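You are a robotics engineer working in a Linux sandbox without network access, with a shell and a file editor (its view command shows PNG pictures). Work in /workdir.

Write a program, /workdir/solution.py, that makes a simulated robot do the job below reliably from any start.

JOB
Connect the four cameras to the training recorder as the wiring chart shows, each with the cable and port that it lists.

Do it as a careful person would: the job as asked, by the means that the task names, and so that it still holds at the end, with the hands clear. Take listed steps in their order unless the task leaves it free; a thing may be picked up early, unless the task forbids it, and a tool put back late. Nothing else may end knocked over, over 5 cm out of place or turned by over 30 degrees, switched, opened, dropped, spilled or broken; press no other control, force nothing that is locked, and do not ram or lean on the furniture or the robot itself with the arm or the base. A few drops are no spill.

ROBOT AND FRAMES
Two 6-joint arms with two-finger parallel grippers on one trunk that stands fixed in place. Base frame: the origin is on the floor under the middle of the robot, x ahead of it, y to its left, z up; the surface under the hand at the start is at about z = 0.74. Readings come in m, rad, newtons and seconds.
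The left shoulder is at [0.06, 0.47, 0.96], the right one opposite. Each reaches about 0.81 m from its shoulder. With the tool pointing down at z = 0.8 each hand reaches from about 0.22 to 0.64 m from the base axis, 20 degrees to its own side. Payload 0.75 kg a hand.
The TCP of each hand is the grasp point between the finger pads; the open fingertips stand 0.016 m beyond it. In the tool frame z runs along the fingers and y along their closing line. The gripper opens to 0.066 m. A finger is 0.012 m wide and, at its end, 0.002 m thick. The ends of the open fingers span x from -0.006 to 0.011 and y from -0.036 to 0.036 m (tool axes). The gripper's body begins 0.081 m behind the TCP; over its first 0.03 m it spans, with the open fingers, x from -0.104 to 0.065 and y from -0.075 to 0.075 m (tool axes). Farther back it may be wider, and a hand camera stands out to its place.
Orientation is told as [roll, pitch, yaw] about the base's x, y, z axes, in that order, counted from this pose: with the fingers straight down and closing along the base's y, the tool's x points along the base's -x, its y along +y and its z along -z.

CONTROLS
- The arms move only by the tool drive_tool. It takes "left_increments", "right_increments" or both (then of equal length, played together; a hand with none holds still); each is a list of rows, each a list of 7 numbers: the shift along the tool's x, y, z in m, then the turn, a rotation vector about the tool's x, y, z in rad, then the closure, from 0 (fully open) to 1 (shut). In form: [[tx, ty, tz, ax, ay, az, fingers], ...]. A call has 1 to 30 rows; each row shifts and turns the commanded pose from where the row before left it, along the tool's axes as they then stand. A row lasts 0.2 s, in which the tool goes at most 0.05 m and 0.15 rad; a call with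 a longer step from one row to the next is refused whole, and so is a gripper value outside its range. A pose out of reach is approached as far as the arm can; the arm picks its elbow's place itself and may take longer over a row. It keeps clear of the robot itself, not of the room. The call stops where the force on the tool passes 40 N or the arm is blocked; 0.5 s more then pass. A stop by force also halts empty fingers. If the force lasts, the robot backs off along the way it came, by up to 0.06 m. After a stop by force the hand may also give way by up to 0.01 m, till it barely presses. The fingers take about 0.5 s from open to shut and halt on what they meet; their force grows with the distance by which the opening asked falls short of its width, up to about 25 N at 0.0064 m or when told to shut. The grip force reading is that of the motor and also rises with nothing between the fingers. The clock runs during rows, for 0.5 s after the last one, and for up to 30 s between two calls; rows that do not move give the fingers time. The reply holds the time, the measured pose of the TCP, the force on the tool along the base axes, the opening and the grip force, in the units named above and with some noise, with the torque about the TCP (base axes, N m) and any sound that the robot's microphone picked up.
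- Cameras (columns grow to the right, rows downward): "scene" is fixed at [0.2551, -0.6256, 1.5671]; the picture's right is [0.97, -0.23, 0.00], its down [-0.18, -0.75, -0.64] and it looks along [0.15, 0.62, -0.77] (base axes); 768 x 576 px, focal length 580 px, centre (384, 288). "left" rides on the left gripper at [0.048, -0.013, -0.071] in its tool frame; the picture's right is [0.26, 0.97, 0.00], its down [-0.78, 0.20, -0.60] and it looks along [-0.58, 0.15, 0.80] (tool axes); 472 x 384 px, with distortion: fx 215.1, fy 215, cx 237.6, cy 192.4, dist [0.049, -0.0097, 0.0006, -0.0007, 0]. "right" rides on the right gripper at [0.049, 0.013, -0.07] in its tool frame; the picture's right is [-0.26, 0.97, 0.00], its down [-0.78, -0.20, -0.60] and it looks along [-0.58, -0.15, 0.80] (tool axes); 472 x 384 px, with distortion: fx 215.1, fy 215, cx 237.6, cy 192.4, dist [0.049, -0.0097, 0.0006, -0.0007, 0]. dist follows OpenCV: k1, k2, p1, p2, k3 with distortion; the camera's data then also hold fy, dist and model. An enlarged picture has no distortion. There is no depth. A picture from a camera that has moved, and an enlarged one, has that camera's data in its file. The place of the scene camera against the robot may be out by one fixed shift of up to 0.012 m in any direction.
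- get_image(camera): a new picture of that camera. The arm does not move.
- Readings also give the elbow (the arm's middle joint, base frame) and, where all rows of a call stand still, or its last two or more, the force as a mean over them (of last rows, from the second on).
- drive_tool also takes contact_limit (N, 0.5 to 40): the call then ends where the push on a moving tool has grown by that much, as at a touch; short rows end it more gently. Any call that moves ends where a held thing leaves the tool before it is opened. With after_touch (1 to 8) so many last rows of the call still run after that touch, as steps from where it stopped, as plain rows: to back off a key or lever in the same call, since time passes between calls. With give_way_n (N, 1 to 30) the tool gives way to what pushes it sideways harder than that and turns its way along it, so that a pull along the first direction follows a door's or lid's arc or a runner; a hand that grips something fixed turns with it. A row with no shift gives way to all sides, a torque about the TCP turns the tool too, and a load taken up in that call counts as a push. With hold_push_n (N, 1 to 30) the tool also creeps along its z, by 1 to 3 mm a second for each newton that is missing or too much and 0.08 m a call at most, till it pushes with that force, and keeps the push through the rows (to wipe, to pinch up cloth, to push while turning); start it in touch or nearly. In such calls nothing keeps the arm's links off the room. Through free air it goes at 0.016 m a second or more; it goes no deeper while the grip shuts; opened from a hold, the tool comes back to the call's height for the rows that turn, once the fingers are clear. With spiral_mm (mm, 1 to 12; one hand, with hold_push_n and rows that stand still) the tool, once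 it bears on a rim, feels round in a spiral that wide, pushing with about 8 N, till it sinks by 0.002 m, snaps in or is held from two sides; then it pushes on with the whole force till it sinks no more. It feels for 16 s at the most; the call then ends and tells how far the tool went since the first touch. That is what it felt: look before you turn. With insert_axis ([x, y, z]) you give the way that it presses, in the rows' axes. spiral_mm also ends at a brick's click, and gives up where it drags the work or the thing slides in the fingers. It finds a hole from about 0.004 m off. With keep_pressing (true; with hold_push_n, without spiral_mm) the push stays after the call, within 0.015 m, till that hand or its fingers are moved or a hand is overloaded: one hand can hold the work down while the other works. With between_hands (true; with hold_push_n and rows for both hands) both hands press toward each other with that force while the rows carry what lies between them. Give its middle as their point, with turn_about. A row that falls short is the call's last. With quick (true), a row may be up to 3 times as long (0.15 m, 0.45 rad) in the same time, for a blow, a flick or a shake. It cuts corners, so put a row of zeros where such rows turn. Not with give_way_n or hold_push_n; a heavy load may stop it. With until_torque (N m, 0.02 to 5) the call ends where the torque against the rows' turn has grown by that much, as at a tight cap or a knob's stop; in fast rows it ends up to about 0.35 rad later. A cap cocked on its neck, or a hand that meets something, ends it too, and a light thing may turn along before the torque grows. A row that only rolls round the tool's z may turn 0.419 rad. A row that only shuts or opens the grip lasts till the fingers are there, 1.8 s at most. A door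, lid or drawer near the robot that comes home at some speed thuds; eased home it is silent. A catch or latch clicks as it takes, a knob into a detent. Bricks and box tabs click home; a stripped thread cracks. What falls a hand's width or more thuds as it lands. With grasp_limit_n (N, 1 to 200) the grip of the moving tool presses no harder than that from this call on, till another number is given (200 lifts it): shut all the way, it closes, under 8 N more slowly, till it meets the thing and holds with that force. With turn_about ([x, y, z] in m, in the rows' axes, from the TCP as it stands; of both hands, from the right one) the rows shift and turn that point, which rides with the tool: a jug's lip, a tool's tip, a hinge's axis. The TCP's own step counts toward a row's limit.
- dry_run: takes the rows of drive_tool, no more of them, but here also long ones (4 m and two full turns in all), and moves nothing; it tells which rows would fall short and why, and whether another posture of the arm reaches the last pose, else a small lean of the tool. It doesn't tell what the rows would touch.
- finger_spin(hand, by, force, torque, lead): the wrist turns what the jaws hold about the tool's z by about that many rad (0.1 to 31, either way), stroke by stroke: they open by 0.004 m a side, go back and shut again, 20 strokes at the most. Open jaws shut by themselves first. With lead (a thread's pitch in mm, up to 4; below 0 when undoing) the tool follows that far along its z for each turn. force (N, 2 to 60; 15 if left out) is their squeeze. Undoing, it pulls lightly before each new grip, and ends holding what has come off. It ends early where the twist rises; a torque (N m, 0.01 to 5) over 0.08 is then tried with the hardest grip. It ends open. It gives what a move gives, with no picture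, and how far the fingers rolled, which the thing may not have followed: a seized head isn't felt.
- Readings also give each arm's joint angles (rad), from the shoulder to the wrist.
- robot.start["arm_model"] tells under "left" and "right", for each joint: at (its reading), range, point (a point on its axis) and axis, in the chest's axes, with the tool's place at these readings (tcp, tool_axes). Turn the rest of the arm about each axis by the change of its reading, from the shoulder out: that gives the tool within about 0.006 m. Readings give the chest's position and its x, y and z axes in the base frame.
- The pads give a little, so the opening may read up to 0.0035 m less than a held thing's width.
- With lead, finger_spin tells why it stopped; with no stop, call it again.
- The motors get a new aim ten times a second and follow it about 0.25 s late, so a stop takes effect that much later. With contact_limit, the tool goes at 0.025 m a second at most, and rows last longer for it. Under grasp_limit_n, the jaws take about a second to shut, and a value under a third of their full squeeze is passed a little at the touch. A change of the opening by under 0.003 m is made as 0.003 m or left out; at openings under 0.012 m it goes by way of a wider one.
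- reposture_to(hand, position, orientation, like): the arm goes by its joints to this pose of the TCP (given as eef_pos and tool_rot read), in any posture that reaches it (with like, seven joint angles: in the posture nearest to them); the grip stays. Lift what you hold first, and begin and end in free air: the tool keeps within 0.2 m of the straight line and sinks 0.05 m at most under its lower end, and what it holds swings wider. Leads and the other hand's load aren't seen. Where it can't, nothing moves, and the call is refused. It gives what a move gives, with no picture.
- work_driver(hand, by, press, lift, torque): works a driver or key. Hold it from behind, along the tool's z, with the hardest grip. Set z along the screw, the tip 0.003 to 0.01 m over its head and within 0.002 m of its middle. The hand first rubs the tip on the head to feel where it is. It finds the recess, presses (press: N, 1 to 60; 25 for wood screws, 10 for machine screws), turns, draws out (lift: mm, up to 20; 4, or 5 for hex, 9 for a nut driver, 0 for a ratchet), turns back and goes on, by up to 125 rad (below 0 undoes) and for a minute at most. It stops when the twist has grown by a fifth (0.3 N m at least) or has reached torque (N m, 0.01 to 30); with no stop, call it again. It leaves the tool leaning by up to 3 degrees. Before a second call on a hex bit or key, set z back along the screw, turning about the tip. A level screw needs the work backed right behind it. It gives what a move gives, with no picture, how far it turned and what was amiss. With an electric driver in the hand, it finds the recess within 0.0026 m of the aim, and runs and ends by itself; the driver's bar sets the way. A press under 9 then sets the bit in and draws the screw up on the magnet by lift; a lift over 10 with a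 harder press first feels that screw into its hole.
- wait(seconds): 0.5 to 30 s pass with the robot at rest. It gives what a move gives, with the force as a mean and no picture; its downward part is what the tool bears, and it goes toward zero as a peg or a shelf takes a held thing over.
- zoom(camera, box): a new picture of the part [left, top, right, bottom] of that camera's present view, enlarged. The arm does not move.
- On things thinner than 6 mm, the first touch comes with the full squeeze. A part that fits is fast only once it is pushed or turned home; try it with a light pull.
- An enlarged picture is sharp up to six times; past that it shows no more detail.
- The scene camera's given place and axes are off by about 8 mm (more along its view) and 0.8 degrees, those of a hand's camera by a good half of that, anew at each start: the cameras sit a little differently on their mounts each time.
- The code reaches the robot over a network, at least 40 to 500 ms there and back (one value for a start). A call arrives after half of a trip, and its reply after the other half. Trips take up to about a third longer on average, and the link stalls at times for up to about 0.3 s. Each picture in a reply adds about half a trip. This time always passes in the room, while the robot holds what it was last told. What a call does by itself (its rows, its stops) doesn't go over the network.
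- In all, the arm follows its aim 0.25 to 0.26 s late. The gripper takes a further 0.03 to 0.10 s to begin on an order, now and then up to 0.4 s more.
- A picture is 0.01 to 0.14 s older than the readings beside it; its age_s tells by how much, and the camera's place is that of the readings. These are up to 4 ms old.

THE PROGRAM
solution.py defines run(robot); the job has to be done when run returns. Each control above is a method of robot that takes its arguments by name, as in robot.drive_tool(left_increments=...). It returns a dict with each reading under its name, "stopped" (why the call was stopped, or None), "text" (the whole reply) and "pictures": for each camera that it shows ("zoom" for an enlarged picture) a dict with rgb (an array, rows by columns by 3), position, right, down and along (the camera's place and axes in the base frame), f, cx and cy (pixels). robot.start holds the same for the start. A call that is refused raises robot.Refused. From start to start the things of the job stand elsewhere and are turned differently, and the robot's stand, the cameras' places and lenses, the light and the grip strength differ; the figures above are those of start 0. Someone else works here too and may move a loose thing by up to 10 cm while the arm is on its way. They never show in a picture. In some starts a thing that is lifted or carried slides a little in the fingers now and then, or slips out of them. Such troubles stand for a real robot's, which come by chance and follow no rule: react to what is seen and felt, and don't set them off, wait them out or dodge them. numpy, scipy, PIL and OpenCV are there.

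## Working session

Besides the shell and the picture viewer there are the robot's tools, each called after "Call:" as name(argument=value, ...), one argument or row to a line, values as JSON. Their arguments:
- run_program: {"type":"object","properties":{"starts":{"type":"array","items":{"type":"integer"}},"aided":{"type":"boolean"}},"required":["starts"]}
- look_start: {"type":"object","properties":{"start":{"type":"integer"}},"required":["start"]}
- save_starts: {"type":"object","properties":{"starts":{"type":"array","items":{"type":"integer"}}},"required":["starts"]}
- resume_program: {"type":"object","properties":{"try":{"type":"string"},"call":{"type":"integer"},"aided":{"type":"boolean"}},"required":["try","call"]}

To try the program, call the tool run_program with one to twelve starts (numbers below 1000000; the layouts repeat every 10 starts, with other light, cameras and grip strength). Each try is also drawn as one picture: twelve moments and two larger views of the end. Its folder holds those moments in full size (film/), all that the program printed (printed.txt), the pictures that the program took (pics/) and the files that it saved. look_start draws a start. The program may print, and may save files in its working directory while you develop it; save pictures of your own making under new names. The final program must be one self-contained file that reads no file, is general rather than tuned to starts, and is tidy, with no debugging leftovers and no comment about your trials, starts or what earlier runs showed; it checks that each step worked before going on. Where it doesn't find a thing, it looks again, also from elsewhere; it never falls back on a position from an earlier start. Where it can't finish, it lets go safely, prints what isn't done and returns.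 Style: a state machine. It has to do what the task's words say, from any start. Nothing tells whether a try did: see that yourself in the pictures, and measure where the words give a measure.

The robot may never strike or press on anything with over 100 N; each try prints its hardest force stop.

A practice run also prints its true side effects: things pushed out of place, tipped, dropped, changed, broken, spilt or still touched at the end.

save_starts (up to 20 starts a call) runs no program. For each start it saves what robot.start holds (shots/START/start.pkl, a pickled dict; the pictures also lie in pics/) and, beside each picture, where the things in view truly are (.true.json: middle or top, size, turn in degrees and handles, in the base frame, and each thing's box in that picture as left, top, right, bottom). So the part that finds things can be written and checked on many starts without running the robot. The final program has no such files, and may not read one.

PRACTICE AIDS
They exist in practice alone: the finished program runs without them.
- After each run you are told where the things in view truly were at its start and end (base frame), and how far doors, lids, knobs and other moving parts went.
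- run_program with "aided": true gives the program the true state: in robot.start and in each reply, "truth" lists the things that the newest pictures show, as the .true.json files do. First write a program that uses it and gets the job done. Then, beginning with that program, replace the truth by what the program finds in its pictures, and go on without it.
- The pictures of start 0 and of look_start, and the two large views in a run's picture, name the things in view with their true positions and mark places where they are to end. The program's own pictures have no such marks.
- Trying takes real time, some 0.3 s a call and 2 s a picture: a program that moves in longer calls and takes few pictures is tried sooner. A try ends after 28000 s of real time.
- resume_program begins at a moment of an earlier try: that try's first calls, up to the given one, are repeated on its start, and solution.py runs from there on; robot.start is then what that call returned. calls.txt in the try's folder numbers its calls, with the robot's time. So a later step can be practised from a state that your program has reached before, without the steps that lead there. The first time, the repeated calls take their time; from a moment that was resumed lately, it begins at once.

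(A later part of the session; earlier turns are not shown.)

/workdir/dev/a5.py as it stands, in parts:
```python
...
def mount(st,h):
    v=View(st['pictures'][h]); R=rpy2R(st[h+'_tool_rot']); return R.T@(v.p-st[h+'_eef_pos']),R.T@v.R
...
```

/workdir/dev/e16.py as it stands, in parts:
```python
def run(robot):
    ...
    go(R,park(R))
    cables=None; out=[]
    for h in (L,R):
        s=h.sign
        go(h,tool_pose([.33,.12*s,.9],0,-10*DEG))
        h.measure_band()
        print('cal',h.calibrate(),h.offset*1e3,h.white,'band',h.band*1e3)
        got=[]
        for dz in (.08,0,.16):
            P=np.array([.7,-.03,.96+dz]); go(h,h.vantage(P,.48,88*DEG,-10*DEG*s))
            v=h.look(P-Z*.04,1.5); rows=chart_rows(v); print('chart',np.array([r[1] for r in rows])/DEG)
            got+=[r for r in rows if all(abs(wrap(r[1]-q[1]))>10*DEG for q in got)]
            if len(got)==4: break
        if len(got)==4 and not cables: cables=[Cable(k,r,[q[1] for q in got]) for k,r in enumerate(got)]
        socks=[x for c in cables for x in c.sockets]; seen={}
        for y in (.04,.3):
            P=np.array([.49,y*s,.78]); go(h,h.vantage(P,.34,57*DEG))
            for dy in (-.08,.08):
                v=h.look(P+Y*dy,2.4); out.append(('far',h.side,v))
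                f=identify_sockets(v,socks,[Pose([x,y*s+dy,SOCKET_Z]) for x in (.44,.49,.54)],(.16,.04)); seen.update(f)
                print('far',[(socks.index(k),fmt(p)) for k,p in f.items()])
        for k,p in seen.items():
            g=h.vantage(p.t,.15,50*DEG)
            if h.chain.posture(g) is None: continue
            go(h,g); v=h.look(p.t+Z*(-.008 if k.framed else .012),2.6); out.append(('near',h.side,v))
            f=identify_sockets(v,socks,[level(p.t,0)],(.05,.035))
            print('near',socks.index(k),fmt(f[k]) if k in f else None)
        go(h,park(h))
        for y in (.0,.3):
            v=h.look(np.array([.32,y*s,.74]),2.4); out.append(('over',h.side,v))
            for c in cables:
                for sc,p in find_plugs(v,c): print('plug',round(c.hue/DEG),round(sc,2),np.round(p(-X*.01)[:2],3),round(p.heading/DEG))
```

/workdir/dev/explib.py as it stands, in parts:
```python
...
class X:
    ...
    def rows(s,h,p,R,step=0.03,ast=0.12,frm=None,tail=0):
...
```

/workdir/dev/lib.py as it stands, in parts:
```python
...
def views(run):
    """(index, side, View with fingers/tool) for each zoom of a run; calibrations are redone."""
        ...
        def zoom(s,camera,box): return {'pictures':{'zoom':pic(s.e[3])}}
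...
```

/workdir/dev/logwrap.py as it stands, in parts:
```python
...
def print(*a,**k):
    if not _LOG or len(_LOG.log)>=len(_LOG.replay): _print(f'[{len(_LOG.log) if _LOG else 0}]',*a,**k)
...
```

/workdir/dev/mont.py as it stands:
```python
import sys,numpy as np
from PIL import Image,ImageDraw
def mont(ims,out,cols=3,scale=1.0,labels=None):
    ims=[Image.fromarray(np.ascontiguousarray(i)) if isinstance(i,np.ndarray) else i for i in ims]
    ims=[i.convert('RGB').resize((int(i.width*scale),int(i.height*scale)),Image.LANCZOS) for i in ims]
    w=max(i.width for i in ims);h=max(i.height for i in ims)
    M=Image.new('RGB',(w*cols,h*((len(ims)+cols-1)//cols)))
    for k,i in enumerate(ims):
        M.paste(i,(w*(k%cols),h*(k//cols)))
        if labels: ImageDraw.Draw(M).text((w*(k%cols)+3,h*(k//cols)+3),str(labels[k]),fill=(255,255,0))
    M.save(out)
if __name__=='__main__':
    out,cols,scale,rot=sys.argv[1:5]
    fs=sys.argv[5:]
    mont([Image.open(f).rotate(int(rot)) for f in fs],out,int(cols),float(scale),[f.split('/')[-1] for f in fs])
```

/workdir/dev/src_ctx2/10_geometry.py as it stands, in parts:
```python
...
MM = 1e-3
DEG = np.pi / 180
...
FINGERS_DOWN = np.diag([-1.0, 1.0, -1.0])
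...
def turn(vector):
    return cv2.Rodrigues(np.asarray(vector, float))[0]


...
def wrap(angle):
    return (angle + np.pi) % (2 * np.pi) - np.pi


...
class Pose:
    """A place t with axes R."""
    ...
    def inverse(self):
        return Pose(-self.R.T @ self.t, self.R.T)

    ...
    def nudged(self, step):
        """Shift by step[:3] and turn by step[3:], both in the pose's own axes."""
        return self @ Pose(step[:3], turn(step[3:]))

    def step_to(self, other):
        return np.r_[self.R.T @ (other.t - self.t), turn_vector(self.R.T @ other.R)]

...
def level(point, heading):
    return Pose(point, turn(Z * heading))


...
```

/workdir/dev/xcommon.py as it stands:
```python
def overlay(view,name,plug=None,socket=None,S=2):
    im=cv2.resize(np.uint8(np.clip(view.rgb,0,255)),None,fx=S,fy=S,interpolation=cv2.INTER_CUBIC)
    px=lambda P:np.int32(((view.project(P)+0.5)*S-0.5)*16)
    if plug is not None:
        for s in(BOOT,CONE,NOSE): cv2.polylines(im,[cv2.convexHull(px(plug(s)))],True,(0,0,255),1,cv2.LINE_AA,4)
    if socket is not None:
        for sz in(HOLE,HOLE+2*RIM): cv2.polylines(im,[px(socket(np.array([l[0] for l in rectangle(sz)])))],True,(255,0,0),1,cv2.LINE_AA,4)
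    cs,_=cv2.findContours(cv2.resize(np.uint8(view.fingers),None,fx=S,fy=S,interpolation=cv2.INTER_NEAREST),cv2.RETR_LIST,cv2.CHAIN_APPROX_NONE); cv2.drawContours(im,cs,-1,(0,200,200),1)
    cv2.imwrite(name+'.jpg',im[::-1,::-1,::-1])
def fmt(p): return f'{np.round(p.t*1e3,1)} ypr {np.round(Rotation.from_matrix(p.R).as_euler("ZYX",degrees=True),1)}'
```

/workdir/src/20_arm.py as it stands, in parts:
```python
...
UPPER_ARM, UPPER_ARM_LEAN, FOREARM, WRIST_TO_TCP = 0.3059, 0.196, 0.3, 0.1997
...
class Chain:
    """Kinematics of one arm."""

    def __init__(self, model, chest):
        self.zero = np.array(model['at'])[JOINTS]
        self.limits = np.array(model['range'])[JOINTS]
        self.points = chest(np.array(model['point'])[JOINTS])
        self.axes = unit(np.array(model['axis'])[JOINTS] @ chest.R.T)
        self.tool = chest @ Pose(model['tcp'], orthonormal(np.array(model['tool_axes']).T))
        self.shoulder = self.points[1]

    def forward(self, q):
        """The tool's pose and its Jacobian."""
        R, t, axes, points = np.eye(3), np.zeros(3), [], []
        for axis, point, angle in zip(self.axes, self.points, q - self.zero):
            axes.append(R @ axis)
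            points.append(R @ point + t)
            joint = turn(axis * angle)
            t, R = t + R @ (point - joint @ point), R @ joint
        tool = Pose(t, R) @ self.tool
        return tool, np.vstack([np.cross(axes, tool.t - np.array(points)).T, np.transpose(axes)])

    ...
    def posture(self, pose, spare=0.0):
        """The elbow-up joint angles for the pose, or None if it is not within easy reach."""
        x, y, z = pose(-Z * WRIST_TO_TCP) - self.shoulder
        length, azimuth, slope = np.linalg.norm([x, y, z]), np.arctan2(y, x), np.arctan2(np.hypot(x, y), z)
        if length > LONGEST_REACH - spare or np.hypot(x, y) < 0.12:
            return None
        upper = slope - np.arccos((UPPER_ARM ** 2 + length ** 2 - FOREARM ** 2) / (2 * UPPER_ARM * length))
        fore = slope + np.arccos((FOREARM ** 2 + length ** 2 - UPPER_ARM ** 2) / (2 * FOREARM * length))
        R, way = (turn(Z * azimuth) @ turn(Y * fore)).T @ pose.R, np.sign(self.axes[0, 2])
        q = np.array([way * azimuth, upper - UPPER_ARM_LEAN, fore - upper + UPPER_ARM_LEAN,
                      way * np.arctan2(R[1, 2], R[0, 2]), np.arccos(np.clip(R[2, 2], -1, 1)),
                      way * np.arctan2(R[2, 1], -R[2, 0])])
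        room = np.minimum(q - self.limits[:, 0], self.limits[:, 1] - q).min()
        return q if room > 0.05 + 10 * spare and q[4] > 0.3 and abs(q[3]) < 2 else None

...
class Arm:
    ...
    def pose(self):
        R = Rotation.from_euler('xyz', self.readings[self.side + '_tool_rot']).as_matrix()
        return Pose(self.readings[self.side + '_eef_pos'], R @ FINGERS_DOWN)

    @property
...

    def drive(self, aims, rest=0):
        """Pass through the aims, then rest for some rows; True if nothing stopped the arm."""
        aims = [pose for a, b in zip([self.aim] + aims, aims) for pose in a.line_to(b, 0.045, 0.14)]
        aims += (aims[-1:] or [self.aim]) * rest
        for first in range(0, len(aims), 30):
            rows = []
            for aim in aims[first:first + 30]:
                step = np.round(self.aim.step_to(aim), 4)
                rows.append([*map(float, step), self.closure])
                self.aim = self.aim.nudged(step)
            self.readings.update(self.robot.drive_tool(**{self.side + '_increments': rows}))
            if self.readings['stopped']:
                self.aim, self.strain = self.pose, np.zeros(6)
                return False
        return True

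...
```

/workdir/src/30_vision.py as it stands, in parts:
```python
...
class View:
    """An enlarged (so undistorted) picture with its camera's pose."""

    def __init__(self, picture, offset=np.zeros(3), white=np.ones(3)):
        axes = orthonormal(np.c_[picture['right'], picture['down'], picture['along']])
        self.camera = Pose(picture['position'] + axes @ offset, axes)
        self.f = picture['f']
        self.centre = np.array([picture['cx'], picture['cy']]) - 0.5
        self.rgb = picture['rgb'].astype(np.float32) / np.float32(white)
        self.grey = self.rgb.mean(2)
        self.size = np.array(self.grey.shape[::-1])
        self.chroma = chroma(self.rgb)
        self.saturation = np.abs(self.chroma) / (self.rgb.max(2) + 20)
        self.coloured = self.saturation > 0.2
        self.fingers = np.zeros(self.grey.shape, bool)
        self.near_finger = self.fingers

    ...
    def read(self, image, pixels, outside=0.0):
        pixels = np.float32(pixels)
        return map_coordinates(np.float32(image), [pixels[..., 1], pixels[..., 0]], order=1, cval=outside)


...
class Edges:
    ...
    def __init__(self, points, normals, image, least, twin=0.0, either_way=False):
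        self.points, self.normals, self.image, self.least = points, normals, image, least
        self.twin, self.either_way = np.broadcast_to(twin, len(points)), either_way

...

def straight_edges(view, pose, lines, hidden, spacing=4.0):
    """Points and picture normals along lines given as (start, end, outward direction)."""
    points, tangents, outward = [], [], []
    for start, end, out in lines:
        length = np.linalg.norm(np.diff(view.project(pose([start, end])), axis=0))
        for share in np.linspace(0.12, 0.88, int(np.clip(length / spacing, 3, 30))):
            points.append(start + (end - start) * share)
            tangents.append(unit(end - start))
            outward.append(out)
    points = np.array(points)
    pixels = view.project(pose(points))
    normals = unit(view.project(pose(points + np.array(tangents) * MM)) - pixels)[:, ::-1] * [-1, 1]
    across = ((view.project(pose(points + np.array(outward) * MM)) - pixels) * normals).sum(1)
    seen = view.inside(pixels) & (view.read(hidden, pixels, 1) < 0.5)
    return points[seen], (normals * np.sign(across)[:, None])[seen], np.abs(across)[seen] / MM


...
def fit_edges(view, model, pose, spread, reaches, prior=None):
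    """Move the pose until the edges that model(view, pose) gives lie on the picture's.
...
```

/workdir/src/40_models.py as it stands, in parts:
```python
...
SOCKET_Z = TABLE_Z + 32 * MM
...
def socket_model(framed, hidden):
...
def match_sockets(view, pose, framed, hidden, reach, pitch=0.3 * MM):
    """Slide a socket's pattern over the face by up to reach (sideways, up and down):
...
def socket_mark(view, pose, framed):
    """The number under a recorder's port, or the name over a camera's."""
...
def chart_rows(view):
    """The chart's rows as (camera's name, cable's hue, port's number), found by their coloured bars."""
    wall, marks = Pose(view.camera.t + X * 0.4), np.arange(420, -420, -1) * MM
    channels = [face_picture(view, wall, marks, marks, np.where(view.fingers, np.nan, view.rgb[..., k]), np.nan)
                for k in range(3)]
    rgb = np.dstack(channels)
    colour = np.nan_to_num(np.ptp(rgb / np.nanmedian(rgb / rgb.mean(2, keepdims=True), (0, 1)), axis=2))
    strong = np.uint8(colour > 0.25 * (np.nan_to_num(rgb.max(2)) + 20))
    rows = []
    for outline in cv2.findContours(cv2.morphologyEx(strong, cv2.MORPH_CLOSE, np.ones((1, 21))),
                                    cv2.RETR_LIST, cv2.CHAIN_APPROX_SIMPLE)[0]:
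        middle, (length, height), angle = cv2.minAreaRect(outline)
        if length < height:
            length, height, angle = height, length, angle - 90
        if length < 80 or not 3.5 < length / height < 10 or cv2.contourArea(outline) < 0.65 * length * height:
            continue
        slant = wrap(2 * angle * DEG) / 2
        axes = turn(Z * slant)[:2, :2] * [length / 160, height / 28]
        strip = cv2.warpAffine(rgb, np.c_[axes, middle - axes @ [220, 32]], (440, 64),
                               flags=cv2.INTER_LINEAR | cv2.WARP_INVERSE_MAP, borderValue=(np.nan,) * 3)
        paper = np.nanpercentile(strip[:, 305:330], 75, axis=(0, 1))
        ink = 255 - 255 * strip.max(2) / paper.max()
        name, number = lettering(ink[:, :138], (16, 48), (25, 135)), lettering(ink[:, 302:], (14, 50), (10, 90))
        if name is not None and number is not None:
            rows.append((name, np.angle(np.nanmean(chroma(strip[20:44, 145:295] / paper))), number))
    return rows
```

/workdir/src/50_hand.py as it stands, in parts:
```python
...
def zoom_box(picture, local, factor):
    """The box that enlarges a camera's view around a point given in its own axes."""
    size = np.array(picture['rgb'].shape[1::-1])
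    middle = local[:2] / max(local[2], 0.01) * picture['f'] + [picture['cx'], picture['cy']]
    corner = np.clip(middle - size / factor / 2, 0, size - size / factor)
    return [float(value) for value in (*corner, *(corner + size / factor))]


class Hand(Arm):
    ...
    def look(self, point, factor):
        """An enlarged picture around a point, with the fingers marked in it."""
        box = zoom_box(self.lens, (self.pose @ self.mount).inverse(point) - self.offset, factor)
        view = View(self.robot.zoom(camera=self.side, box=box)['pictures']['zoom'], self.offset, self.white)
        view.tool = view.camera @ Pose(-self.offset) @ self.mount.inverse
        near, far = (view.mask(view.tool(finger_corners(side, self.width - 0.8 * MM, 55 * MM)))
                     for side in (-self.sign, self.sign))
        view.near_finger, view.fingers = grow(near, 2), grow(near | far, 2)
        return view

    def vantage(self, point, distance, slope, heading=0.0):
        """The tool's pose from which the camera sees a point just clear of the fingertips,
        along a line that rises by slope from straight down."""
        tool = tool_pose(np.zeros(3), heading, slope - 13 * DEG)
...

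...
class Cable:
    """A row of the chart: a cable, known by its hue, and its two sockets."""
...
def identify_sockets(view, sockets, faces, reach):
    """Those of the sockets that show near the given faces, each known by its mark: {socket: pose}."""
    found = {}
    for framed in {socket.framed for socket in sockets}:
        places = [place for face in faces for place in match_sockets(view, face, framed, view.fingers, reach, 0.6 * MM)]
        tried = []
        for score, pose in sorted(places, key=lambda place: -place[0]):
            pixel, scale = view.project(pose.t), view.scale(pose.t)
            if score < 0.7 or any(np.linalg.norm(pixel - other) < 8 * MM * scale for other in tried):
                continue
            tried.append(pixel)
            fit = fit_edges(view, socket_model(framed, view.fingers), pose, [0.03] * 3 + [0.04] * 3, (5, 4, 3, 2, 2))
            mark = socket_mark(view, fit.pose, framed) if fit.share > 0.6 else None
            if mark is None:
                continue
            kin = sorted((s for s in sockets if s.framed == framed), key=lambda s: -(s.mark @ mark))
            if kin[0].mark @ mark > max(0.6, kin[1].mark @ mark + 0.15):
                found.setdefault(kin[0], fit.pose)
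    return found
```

```bash
cd /workdir; cat runs/020_start1/printed.txt | cut -c1-250 | head -34; python3 dev/mont.py /tmp/m.jpg 7 .6 180 runs/020_start1/pics/*zoom.png
```

```text
[6] cal True [1.797 1.323 7.727] [1.02  1.012 0.968] band [ 4.672 38.114 10.158  8.378  7.103  2.967]
[8] chart [ 21.278 141.876  -1.016]
[10] chart [-100.76    20.526  141.905]
[12] far [(3, '[451.8  44.5 771. ] ypr [ 1.9 -0.2 -4.3]'), (7, '[454.2   9.2 774.6] ypr [ 2.1  0.1 -4.6]'), (5, '[456.8 -26.3 777.9] ypr [ 2.2  0.2 -4.8]')]
[13] far [(3, '[451.8  44.5 771.1] ypr [ 1.9 -0.3 -4.2]'), (7, '[454.7   9.1 774.2] ypr [ 2.1  0.1 -4.4]')]
[15] far []
[16] far []
[18] near 3 [457.3  51.1 773.1] ypr [ 3.6 -0.5 -6. ]
[20] near 7 [458.3  14.6 773.6] ypr [ 3.5 -0.6 -5.9]
[22] near 5 [459.2 -21.7 774. ] ypr [ 3.7 -0.8 -5.8]
[24] plug 21 0.9 [0.374 0.1  ] -48
[24] plug 21 0.89 [0.336 0.068] -48
[24] plug 142 0.93 [ 0.381 -0.007] 100
[24] plug 142 0.92 [ 0.334 -0.017] 100
[24] plug -1 0.94 [0.234 0.126] -88
[24] plug -1 0.93 [0.282 0.128] -88
[30] cal True [-0.319 -1.808 -2.609] [0.995 1.014 0.991] band [ 4.465 41.327 19.843  2.    11.213  2.586]
[32] chart [ 23.097 141.435  -0.49 ]
[34] chart [-99.52   22.713 141.025  -0.306]
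[36] far [(0, '[ 489.7 -202.3  772.4] ypr [ 0.3 -0.2 -0.1]'), (1, '[465.2 -12.5 783.4] ypr [ 1.1 -1.6 -0.5]')]
[37] far [(1, '[465.1 -12.5 783.5] ypr [ 1.1 -1.7 -0.5]'), (3, '[454.6  94.5 787.4] ypr [ 2.3 -2.6  0. ]'), (5, '[462.1  23.6 784.4] ypr [ 1.4 -1.9 -0.4]'), (7, '[456.9  58.7 786.9] ypr [ 1.8 -2.5 -0.1]')]
[39] far [(6, '[ 480.1 -332.3  777.7] ypr [ 0.4 -0.3 -0.6]')]
[40] far [(0, '[ 459.4 -196.5  784.8] ypr [ 0.6 -1.4 -0.4]')]
[42] near 0 [ 462.1 -204.4  775.6] ypr [ 2.4 -1.2 -1.1]
[44] near 1 [462.6 -25.4 778.5] ypr [ 2.7 -3.3 -0.3]
[46] near 5 [462.7   9.7 779.6] ypr [ 2.4 -3.5 -0.3]
[48] near 7 None
[50] plug 21 0.64 [0.324 0.089] -52
[50] plug 142 0.95 [0.362 0.016] 92
[50] plug 142 0.93 [0.313 0.008] 96
[50] plug -101 0.92 [ 0.229 -0.121] 104
[50] plug -101 0.89 [ 0.264 -0.139] 116
[51] plug -101 0.8 [ 0.264 -0.139] 116
```

View /tmp/m.jpg

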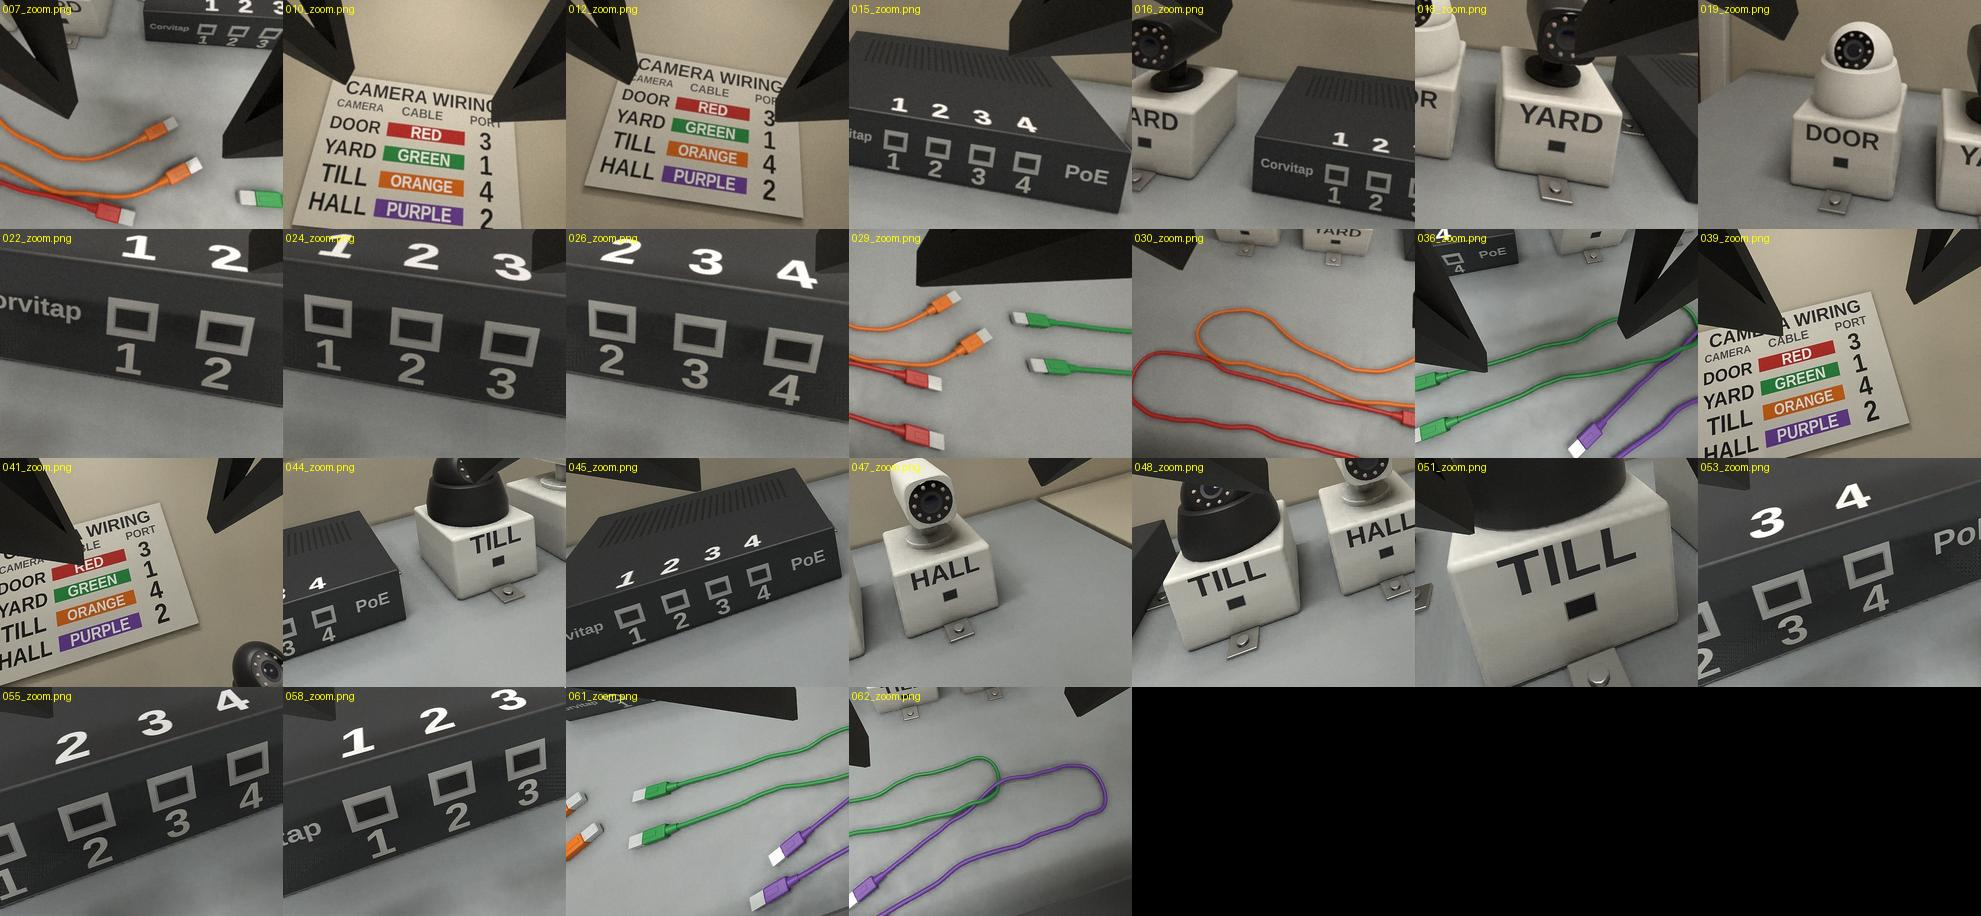

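```bash
cd /workdir; cat > dev/a18.py <<'E'
exec(open('/workdir/dev/lib.py').read())
V,H=views(sys.argv[1]); D={i:f for i,s,f in V}
got=[]
for i in (8,10):
    got+=[r for r in chart_rows(D[i]()) if all(abs(wrap(r[1]-q[1]))>10*DEG for q in got)]
cables=[Cable(k,r,[q[1] for q in got]) for k,r in enumerate(got)]; socks=[x for c in cables for x in c.sockets]
ims=[]
for i,faces,reach in ((12,[Pose([x,-.04,SOCKET_Z]) for x in (.44,.49,.54)],(.16,.04)),(15,[Pose([x,.22,SOCKET_Z]) for x in (.44,.49,.54)],(.16,.04)),(16,[Pose([x,.38,SOCKET_Z]) for x in (.44,.49,.54)],(.16,.04)),(48,[Pose([.457,.058,.787])],(.05,.035))):
    v=D[i]()
    for framed in (0,1):
        for face in faces:
            for sc,p in match_sockets(v,face,framed,v.fingers,reach,.6*MM)[:4]:
                if sc<.62: continue
                fit = fit_edges(v, socket_model(framed, v.fingers), p, [0.03] * 3 + [0.04] * 3, (5, 4, 3, 2, 2))
                m=socket_mark(v,fit.pose,framed)
                print(i,framed,face.t[0],round(sc,2),fit.count,round(fit.share,2),fmt(fit.pose),None if m is None else np.round([s.mark@m*100 for s in socks if s.framed==framed]))
E
python3 dev/a18.py 020
```

```text
12 0 0.49 0.64 16 0.84 [474.3  44.4 752.4] ypr [ 0.5  0.1 -0.8] None
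12 1 0.44 0.77 53 1.0 [451.8  44.5 771. ] ypr [ 1.9 -0.2 -4.3] [-15.  96.  10.  28.]
12 1 0.44 0.73 58 1.0 [454.2   9.2 774.6] ypr [ 2.1  0.1 -4.6] [-4. 32. 55. 95.]
12 1 0.44 0.71 56 0.97 [456.8 -26.3 777.9] ypr [ 2.2  0.2 -4.8] [15. 13. 96. 62.]
12 1 0.44 0.69 54 0.93 [459.  -61.9 781.7] ypr [ 2.3  0.6 -4.8] [ 96. -10.   6.  -7.]
12 1 0.49 0.69 56 0.97 [461.8 -63.1 779.5] ypr [ 1.5  0.8 -4.4] [ 97. -10.   7.  -8.]
12 1 0.49 0.66 57 0.98 [459.7 -27.2 775.7] ypr [ 1.6  0.5 -4.2] [11.  9. 96. 59.]
15 0 0.44 0.91 20 0.91 [460.1 226.3 777.8] ypr [ 0.8 -0.  -1.3] [-17.  44.   1. -14.]
15 0 0.49 0.93 16 0.8 [475.9 221.5 766. ] ypr [ 0.3  0.1 -1. ] [-16.  43.   1. -14.]
16 0 0.44 0.94 18 0.9 [453.1 360.9 762.3] ypr [ 0.4 -0.2 -1.2] [-35.  -6.  40.   2.]
16 0 0.49 0.87 12 0.75 [470.5 365.3 747.8] ypr [ 0.6  0.2 -0.4] [-33.  -4.  37.   3.]
16 0 0.54 0.81 0 0.0 [540.  222.2 740.8] ypr [0. 0. 0.] None
16 0 0.54 0.67 8 0.57 [532.8 434.9 791.3] ypr [-0.2  0.2  0.5] None
48 1 0.457 0.73 110 1.0 [460.9  80.6 780.3] ypr [ 2.4 -3.9  0.1] [-15.  96.  11.  34.]
48 1 0.457 0.67 102 1.0 [463.   44.9 779.9] ypr [ 2.  -3.7 -0.2] [-7. 25. 60. 96.]
```

```bash
cd /workdir; python3 - <<'E'
s=open('src/20_arm.py').read()
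s=s.replace('''    """Kinematics of one arm."""
''','''    """Kinematics of one arm. The real tool is turned by twist from the one that is read."""
''')
s=s.replace("        self.shoulder = self.points[1]\n","        self.shoulder, self.twist = self.points[1], Pose()\n")
s=s.replace("tool = Pose(t, R) @ self.tool\n","tool = Pose(t, R) @ self.tool @ self.twist\n")
s=s.replace('''        x, y, z = pose(-Z * WRIST_TO_TCP) - self.shoulder
        length,''','''        pose = pose @ self.twist.inverse
        x, y, z = pose(-Z * WRIST_TO_TCP) - self.shoulder
        length,''')
s=s.replace("R @ FINGERS_DOWN)\n","R @ FINGERS_DOWN) @ self.chain.twist\n")
s=s.replace('''                step = np.round(self.aim.step_to(aim), 4)
                rows.append([*map(float, step), self.closure])
                self.aim = self.aim.nudged(step)
''','''                step = np.round(self.aim.step_to(aim).reshape(2, 3) @ self.chain.twist.R.T, 4)
                rows.append([*map(float, step.ravel()), self.closure])
                self.aim = self.aim.nudged((step @ self.chain.twist.R).ravel())
''')
s=s.replace('''    def drive(self, aims''','''    def correct(self, twist):
        """Take note that the tool is really turned by so much more (its own axes)."""
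        self.chain.twist, self.aim = (pose @ Pose(R=turn(twist)) for pose in (self.chain.twist, self.aim))

    def drive(self, aims''')
open('src/20_arm.py','w').write(s)
s=open('src/30_vision.py').read()
s=s.replace("def __init__(self, picture, offset=np.zeros(3), white=np.ones(3)):","def __init__(self, picture, white=np.ones(3)):")
s=s.replace("Pose(picture['position'] + axes @ offset, axes)","Pose(picture['position'], axes)")
open('src/30_vision.py','w').write(s)
s=open('src/50_hand.py').read()
s=s.replace('''        box = zoom_box(self.lens, (self.pose @ self.mount).inverse(point) - self.offset, factor)
        view = View(self.robot.zoom(camera=self.side, box=box)['pictures']['zoom'], self.offset, self.white)
        view.tool = view.camera @ Pose(-self.offset) @ self.mount.inverse
''','''        eye = self.mount @ Pose(self.offset)
        box = zoom_box(self.lens, (self.pose @ eye).inverse(point), factor)
        view = View(self.robot.zoom(camera=self.side, box=box)['pictures']['zoom'], self.white)
        view.tool = view.camera @ self.mount.inverse @ self.chain.twist
        view.camera = view.tool @ eye
''')
s=s.replace("if score < 0.7 or any","if any")
s=s.replace("[0.03] * 3 + [0.04] * 3, (5, 4, 3, 2, 2))","[0.04] * 3 + [0.06] * 3, (5, 4, 3, 3, 2, 2))")
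open('src/50_hand.py','w').write(s)
s=open('src/40_models.py').read()
s=s.replace('''    """The chart's rows as (camera's name, cable's hue, port's number), found by their coloured bars."""''','''    """The chart's rows as (camera's name, cable's hue, port's number), found by their coloured
    bars, and the angles by which those seem to slant."""''')
s=s.replace("    rows = []\n    for outline","    rows, slants = [], []\n    for outline")
s=s.replace("        slant = wrap(2 * angle * DEG) / 2\n        axes = turn(Z * slant)","        slants.append(wrap(2 * angle * DEG) / 2)\n        axes = turn(Z * slants[-1])")
s=s.replace("    return rows\n","    return rows, slants\n")
s=s.replace("def straight_edges(view, pose, lines, hidden, spacing=4.0)","def straight_edges(view, pose, lines, hidden, spacing=3.0)")
open('src/40_models.py','w').write(s)
s=open('dev/e16.py').read()
s=s.replace("rows=chart_rows(v); print('chart',np.array([r[1] for r in rows])/DEG)","rows,sl=chart_rows(v); print('chart',np.array([r[1] for r in rows])/DEG,'slant',np.array(sl)/DEG)\n            if sl: h.correct(-Z*np.median(sl))")
s=s.replace("for dz in (.08,0,.16):","for dz in (.05,-.02,.12):").replace("88*DEG,-10*DEG*s))","88*DEG,0))").replace("P=np.array([.7,-.03,.96+dz])","P=np.array([.7,0,.96+dz])")
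s=s.replace("g=h.vantage(p.t,.15,50*DEG)\n            if h.chain.posture(g) is None: continue","g=h.vantage(p.t,.15,50*DEG,p.heading)\n            if h.chain.posture(g) is None: print('skip',socks.index(k)); continue")
s=s.replace("[level(p.t,0)]","[p]").replace("print('far',[(socks.index(k),fmt(p)) for k,p in f.items()])","print('far',[socks.index(k) for k,p in f.items()])")
open('dev/e16.py','w').write(s)
s=open('dev/lib.py').read()
open('dev/lib.py','w').write(s)
E
dev/build.sh dev/e16.py
```

```text
(no output)
```

Call:
run_program(
  starts=[11,22,35],
)

```text
start 11: the program ran to its end; ended at 63 s after 53 calls; force stops 0; side effects: none; picture: runs/021_start11/film.png
truly, at the start (base frame, m): red network cable middle [0.252, 0.33, 0.743]; red plug middle [0.213, 0.15, 0.745], turned 175.0 degrees; red plug middle [0.26, 0.146, 0.745], turned 175.0 degrees; green network cable middle [0.324, -0.177, 0.744]; green plug middle [0.292, 0.003, 0.745], turned 5.0 degrees; green plug middle [0.34, 0.008, 0.745], turned 2.0 degrees; orange network cable middle [0.307, 0.268, 0.743]; orange plug middle [0.305, 0.084, 0.745], turned -146.0 degrees; orange plug middle [0.345, 0.11, 0.745], turned -146.0 degrees; purple network cable middle [0.266, -0.307, 0.744]; purple plug middle [0.208, -0.122, 0.745], turned 12.0 degrees; purple plug middle [0.242, -0.141, 0.745], turned 23.0 degrees
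truly, at the end (base frame, m): red network cable middle [0.252, 0.33, 0.743]; red plug middle [0.213, 0.15, 0.745], turned 175.0 degrees; red plug middle [0.26, 0.146, 0.745], turned 175.0 degrees; green network cable middle [0.324, -0.177, 0.744]; green plug middle [0.292, 0.003, 0.745], turned 5.0 degrees; green plug middle [0.34, 0.008, 0.745], turned 2.0 degrees; orange network cable middle [0.307, 0.268, 0.743]; orange plug middle [0.305, 0.084, 0.745], turned -146.0 degrees; orange plug middle [0.345, 0.11, 0.745], turned -146.0 degrees; purple network cable middle [0.266, -0.307, 0.744]; purple plug middle [0.208, -0.122, 0.745], turned 12.0 degrees; purple plug middle [0.242, -0.141, 0.745], turned 23.0 degrees
[6] cal True [ 3.664  0.088 -2.086] [0.984 1.021 0.995] band [ 4.368 36.427  6.09   9.34   4.558  2.   ]
[8] chart [-99.     23.126 143.963  -0.916] slant [-6.34  -6.52  -6.613 -6.754]
[10] far [3, 7, 1, 5]
[11] far [4, 1, 5]
[13] far [4]
[14] far [6]
[16] near 3 [459.5 -56.3 773.8] ypr [-1.8 -1.6 -2.3]
[18] near 7 [458.4 -19.3 772.8] ypr [-1.5 -1.6 -2.3]
[20] near 1 [457.9  16.7 772.6] ypr [-1.5 -1.5 -2.3]
[22] near 5 [457.3  53.  772.3] ypr [-1.4 -1.2 -2.3]
[24] near 4 [455.1 233.8 770.6] ypr [-1.1  0.4 -2.2]
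[24] skip 6
[26] plug 23 0.93 [0.356 0.083] -56
[26] plug 23 0.91 [0.315 0.056] -56
[26] plug 144 0.94 [ 0.352 -0.023] 92
[26] plug 144 0.91 [ 0.303 -0.028] 96
[26] plug -1 0.92 [0.219 0.127] -96
[26] plug -1 0.91 [0.269 0.122] -92
[32] cal True [-2.701 -2.753  2.954] [0.98  1.023 0.996] band [ 4.083 44.477 19.77  12.676 11.285  2.   ]
[34] chart [-99.699  21.277 143.238  -0.64 ] slant [0.    0.    0.    0.556]
[36] far [2, 3]
[37] far [5, 3, 7, 1]
[39] far [0]
[40] far [2]
[42] near 2 [ 463.4 -204.9  774.1] ypr [ 4.2 -2.8 -0.4]
[44] near 3 [462.8 -25.1 779. ] ypr [ 3.8 -3.5  0.1]
[46] near 5 [463.5  79.6 781.2] ypr [ 2.8 -4.4  0.3]
[48] near 7 [461.7  10.7 779.1] ypr [ 3.5 -4.   0.2]
[50] near 1 [463.1  45.5 780.3] ypr [ 3.3 -4.1  0.3]
[50] skip 0
[52] plug -99 0.92 [ 0.23  -0.119] 104
[52] plug -99 0.89 [ 0.266 -0.136] 112
[52] plug 144 0.93 [0.362 0.019] 92
[52] plug 144 0.91 [0.314 0.011] 96
[53] plug -99 0.67 [ 0.265 -0.136] 116

start 22: the program ran to its end; ended at 64 s after 53 calls; force stops 0; side effects: none; picture: runs/021_start22/film.png
truly, at the start (base frame, m): red network cable middle [0.287, 0.318, 0.743]; red plug middle [0.202, 0.155, 0.745], turned 160.0 degrees; red plug middle [0.247, 0.139, 0.745], turned 160.0 degrees; green network cable middle [0.392, -0.26, 0.745]; green plug middle [0.335, -0.089, 0.745], turned 15.0 degrees; green plug middle [0.381, -0.077, 0.745], turned 15.0 degrees; orange network cable middle [0.422, 0.315, 0.745]; orange plug middle [0.409, 0.171, 0.753], turned 142.0 degrees; orange plug middle [0.411, 0.127, 0.746], turned 153.0 degrees; purple network cable middle [0.323, -0.302, 0.743]; purple plug middle [0.206, -0.161, 0.745], turned 32.0 degrees; purple plug middle [0.246, -0.135, 0.745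], turned 32.0 degrees
truly, at the end (base frame, m): red network cable middle [0.287, 0.318, 0.743]; red plug middle [0.202, 0.155, 0.745], turned 160.0 degrees; red plug middle [0.247, 0.139, 0.745], turned 160.0 degrees; green network cable middle [0.392, -0.26, 0.745]; green plug middle [0.335, -0.089, 0.745], turned 15.0 degrees; green plug middle [0.381, -0.077, 0.745], turned 15.0 degrees; orange network cable middle [0.422, 0.315, 0.745]; orange plug middle [0.409, 0.171, 0.753], turned 142.0 degrees; orange plug middle [0.411, 0.127, 0.746], turned 153.0 degrees; purple network cable middle [0.323, -0.302, 0.743]; purple plug middle [0.206, -0.161, 0.745], turned 32.0 degrees; purple plug middle [0.246, -0.135, 0.745], turned 32.0 degrees
[6] cal True [ 0.743 -0.614 -9.753] [1.045 0.994 0.961] band [ 7.911 39.835 15.524  5.223  9.914  9.844]
[8] chart [-100.173   23.071  143.931   -1.431] slant [2.437 2.437 2.437 2.337]
[10] far [5, 3, 7, 1]
[11] far [4, 7, 5, 1]
[13] far [4]
[14] far [6]
[16] near 5 [473.8  67.7 775.2] ypr [-0.3 -2.5  2.2]
[18] near 3 [473.2 -39.6 774.9] ypr [ 0.1 -2.7  2. ]
[20] near 7 [473.   -4.8 774.7] ypr [-0.2 -2.8  2. ]
[22] near 1 [473.1  30.8 774.5] ypr [-0.3 -2.7  2.1]
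[24] near 4 [473.8 247.  772.8] ypr [-0.9 -1.3  2.2]
[24] skip 6
[26] plug 23 0.78 [0.425 0.194] -128
[26] plug 144 0.85 [ 0.343 -0.053] 104
[26] plug 144 0.85 [ 0.388 -0.042] 104
[26] plug -1 0.93 [0.258 0.163] -112
[26] plug -1 0.86 [0.214 0.179] -108
[27] plug 23 0.78 [0.424 0.195] -132
[27] plug -1 0.93 [0.259 0.163] -108
[32] cal True [  0.128  -4.355 -16.26 ] [1.047 1.002 0.951] band [ 5.127 35.411 14.218  4.18   9.872  9.007]
[34] chart [-99.678  24.218 143.833  -1.294] slant [0.616 0.562 0.    0.659]
[36] far [2, 3, 7]
[37] far [5, 1, 7, 3]
[39] far [0]
[40] far [2]
[42] near 2 [ 460.4 -220.2  770.7] ypr [0.  0.  1.2]
[44] near 3 [460.3 -38.5 771.9] ypr [ 0.4 -0.8  1.4]
[46] near 7 [460.5  -2.  772.1] ypr [ 0.6 -0.8  1.3]
[48] near 5 [461.3  70.2 773. ] ypr [ 0.7 -0.9  1.3]
[50] near 1 [460.9  33.5 772.2] ypr [ 0.5 -1.   1.3]
[50] skip 0
[52] plug -100 0.91 [ 0.246 -0.118] 120
[52] plug -100 0.71 [ 0.205 -0.144] 120
[52] plug 144 0.96 [ 0.336 -0.07 ] 104
[52] plug 144 0.96 [ 0.384 -0.057] 104

start 35: the program ran to its end; ended at 67 s after 51 calls; force stops 0; side effects: none; picture: runs/021_start35/film.png
truly, at the start (base frame, m): red network cable middle [0.364, 0.34, 0.743]; red plug middle [0.297, 0.169, 0.745], turned 166.0 degrees; red plug middle [0.344, 0.157, 0.745], turned 166.0 degrees; green network cable middle [0.455, -0.222, 0.743]; green plug middle [0.439, -0.039, 0.745], turned -3.0 degrees; green plug middle [0.487, -0.041, 0.745], turned -3.0 degrees; orange network cable middle [0.447, 0.273, 0.743]; orange plug middle [0.401, 0.094, 0.745], turned 173.0 degrees; orange plug middle [0.448, 0.088, 0.745], turned 173.0 degrees; purple network cable middle [0.325, -0.27, 0.743]; purple plug middle [0.35, -0.088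, 0.745], turned -16.0 degrees; purple plug middle [0.397, -0.101, 0.745], turned -16.0 degrees
truly, at the end (base frame, m): red network cable middle [0.364, 0.34, 0.743]; red plug middle [0.297, 0.169, 0.745], turned 166.0 degrees; red plug middle [0.344, 0.157, 0.745], turned 166.0 degrees; green network cable middle [0.455, -0.222, 0.743]; green plug middle [0.439, -0.039, 0.745], turned -3.0 degrees; green plug middle [0.487, -0.041, 0.745], turned -3.0 degrees; orange network cable middle [0.447, 0.273, 0.743]; orange plug middle [0.401, 0.094, 0.745], turned 173.0 degrees; orange plug middle [0.448, 0.088, 0.745], turned 173.0 degrees; purple network cable middle [0.325, -0.27, 0.743]; purple plug middle [0.35, -0.088, 0.745], turned -16.0 degrees; purple plug middle [0.397, -0.101, 0.745], turned -16.0 degrees
[6] cal True [-2.772  0.591 -4.406] [1.006 1.01  0.984] band [ 4.924 36.328 12.914  6.858  7.822  3.346]
[8] chart [-99.322  22.246 140.748  -0.679] slant [1.931 1.507 0.988 0.699]
[10] far [5, 1, 7, 3]
[11] far [4, 5, 1]
[13] far [4]
[14] far [6]
[16] near 5 [517.8  52.7 780.3] ypr [-3.  -4.1  1.3]
[18] near 1 [517.8  17.  781.3] ypr [-2.8 -4.3  1.2]
[20] near 7 [518.2 -18.4 781.8] ypr [-2.4 -4.6  1.2]
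[20] skip 3
[22] near 4 [516.8 231.5 777.1] ypr [-3.6 -2.1  1.6]
[22] skip 6
[24] plug -99 0.9 [ 0.421 -0.096] 72
[24] plug -99 0.88 [ 0.374 -0.08 ] 72
[24] plug -1 0.94 [0.372 0.164] -108
[24] plug -1 0.94 [0.325 0.177] -104
[25] plug -1 0.96 [0.324 0.177] -104
[25] plug -1 0.95 [0.372 0.163] -104
[25] plug -1 0.58 [0.373 0.18 ] 100
[30] cal True [-3.66   3.294  3.57 ] [1.036 1.019 0.945] band [ 2.912 38.738 11.914  5.08   5.099  3.629]
[32] chart [-99.547  21.518 140.906  -0.368] slant [7.125 6.809 6.419 6.17 ]
[34] far [2, 3, 7, 1]
[35] far [3, 7, 1, 5]
[37] far [0]
[38] far [2]
[40] near 2 None
[42] near 3 [512.8 -52.4 767.3] ypr [-1.7  1.9  2.2]
[44] near 7 [512.6 -15.3 766.8] ypr [-1.3  2.1  2.2]
[46] near 1 [512.4  21.9 766.7] ypr [-1.   2.2  2.2]
[48] near 5 [512.4  59.7 766.6] ypr [-0.4  2.5  2.2]
[48] skip 0
[50] plug -99 0.94 [ 0.371 -0.078] 76
[50] plug -99 0.94 [ 0.327 -0.064] 72
[50] plug 22 0.59 [0.423 0.118] -132
```

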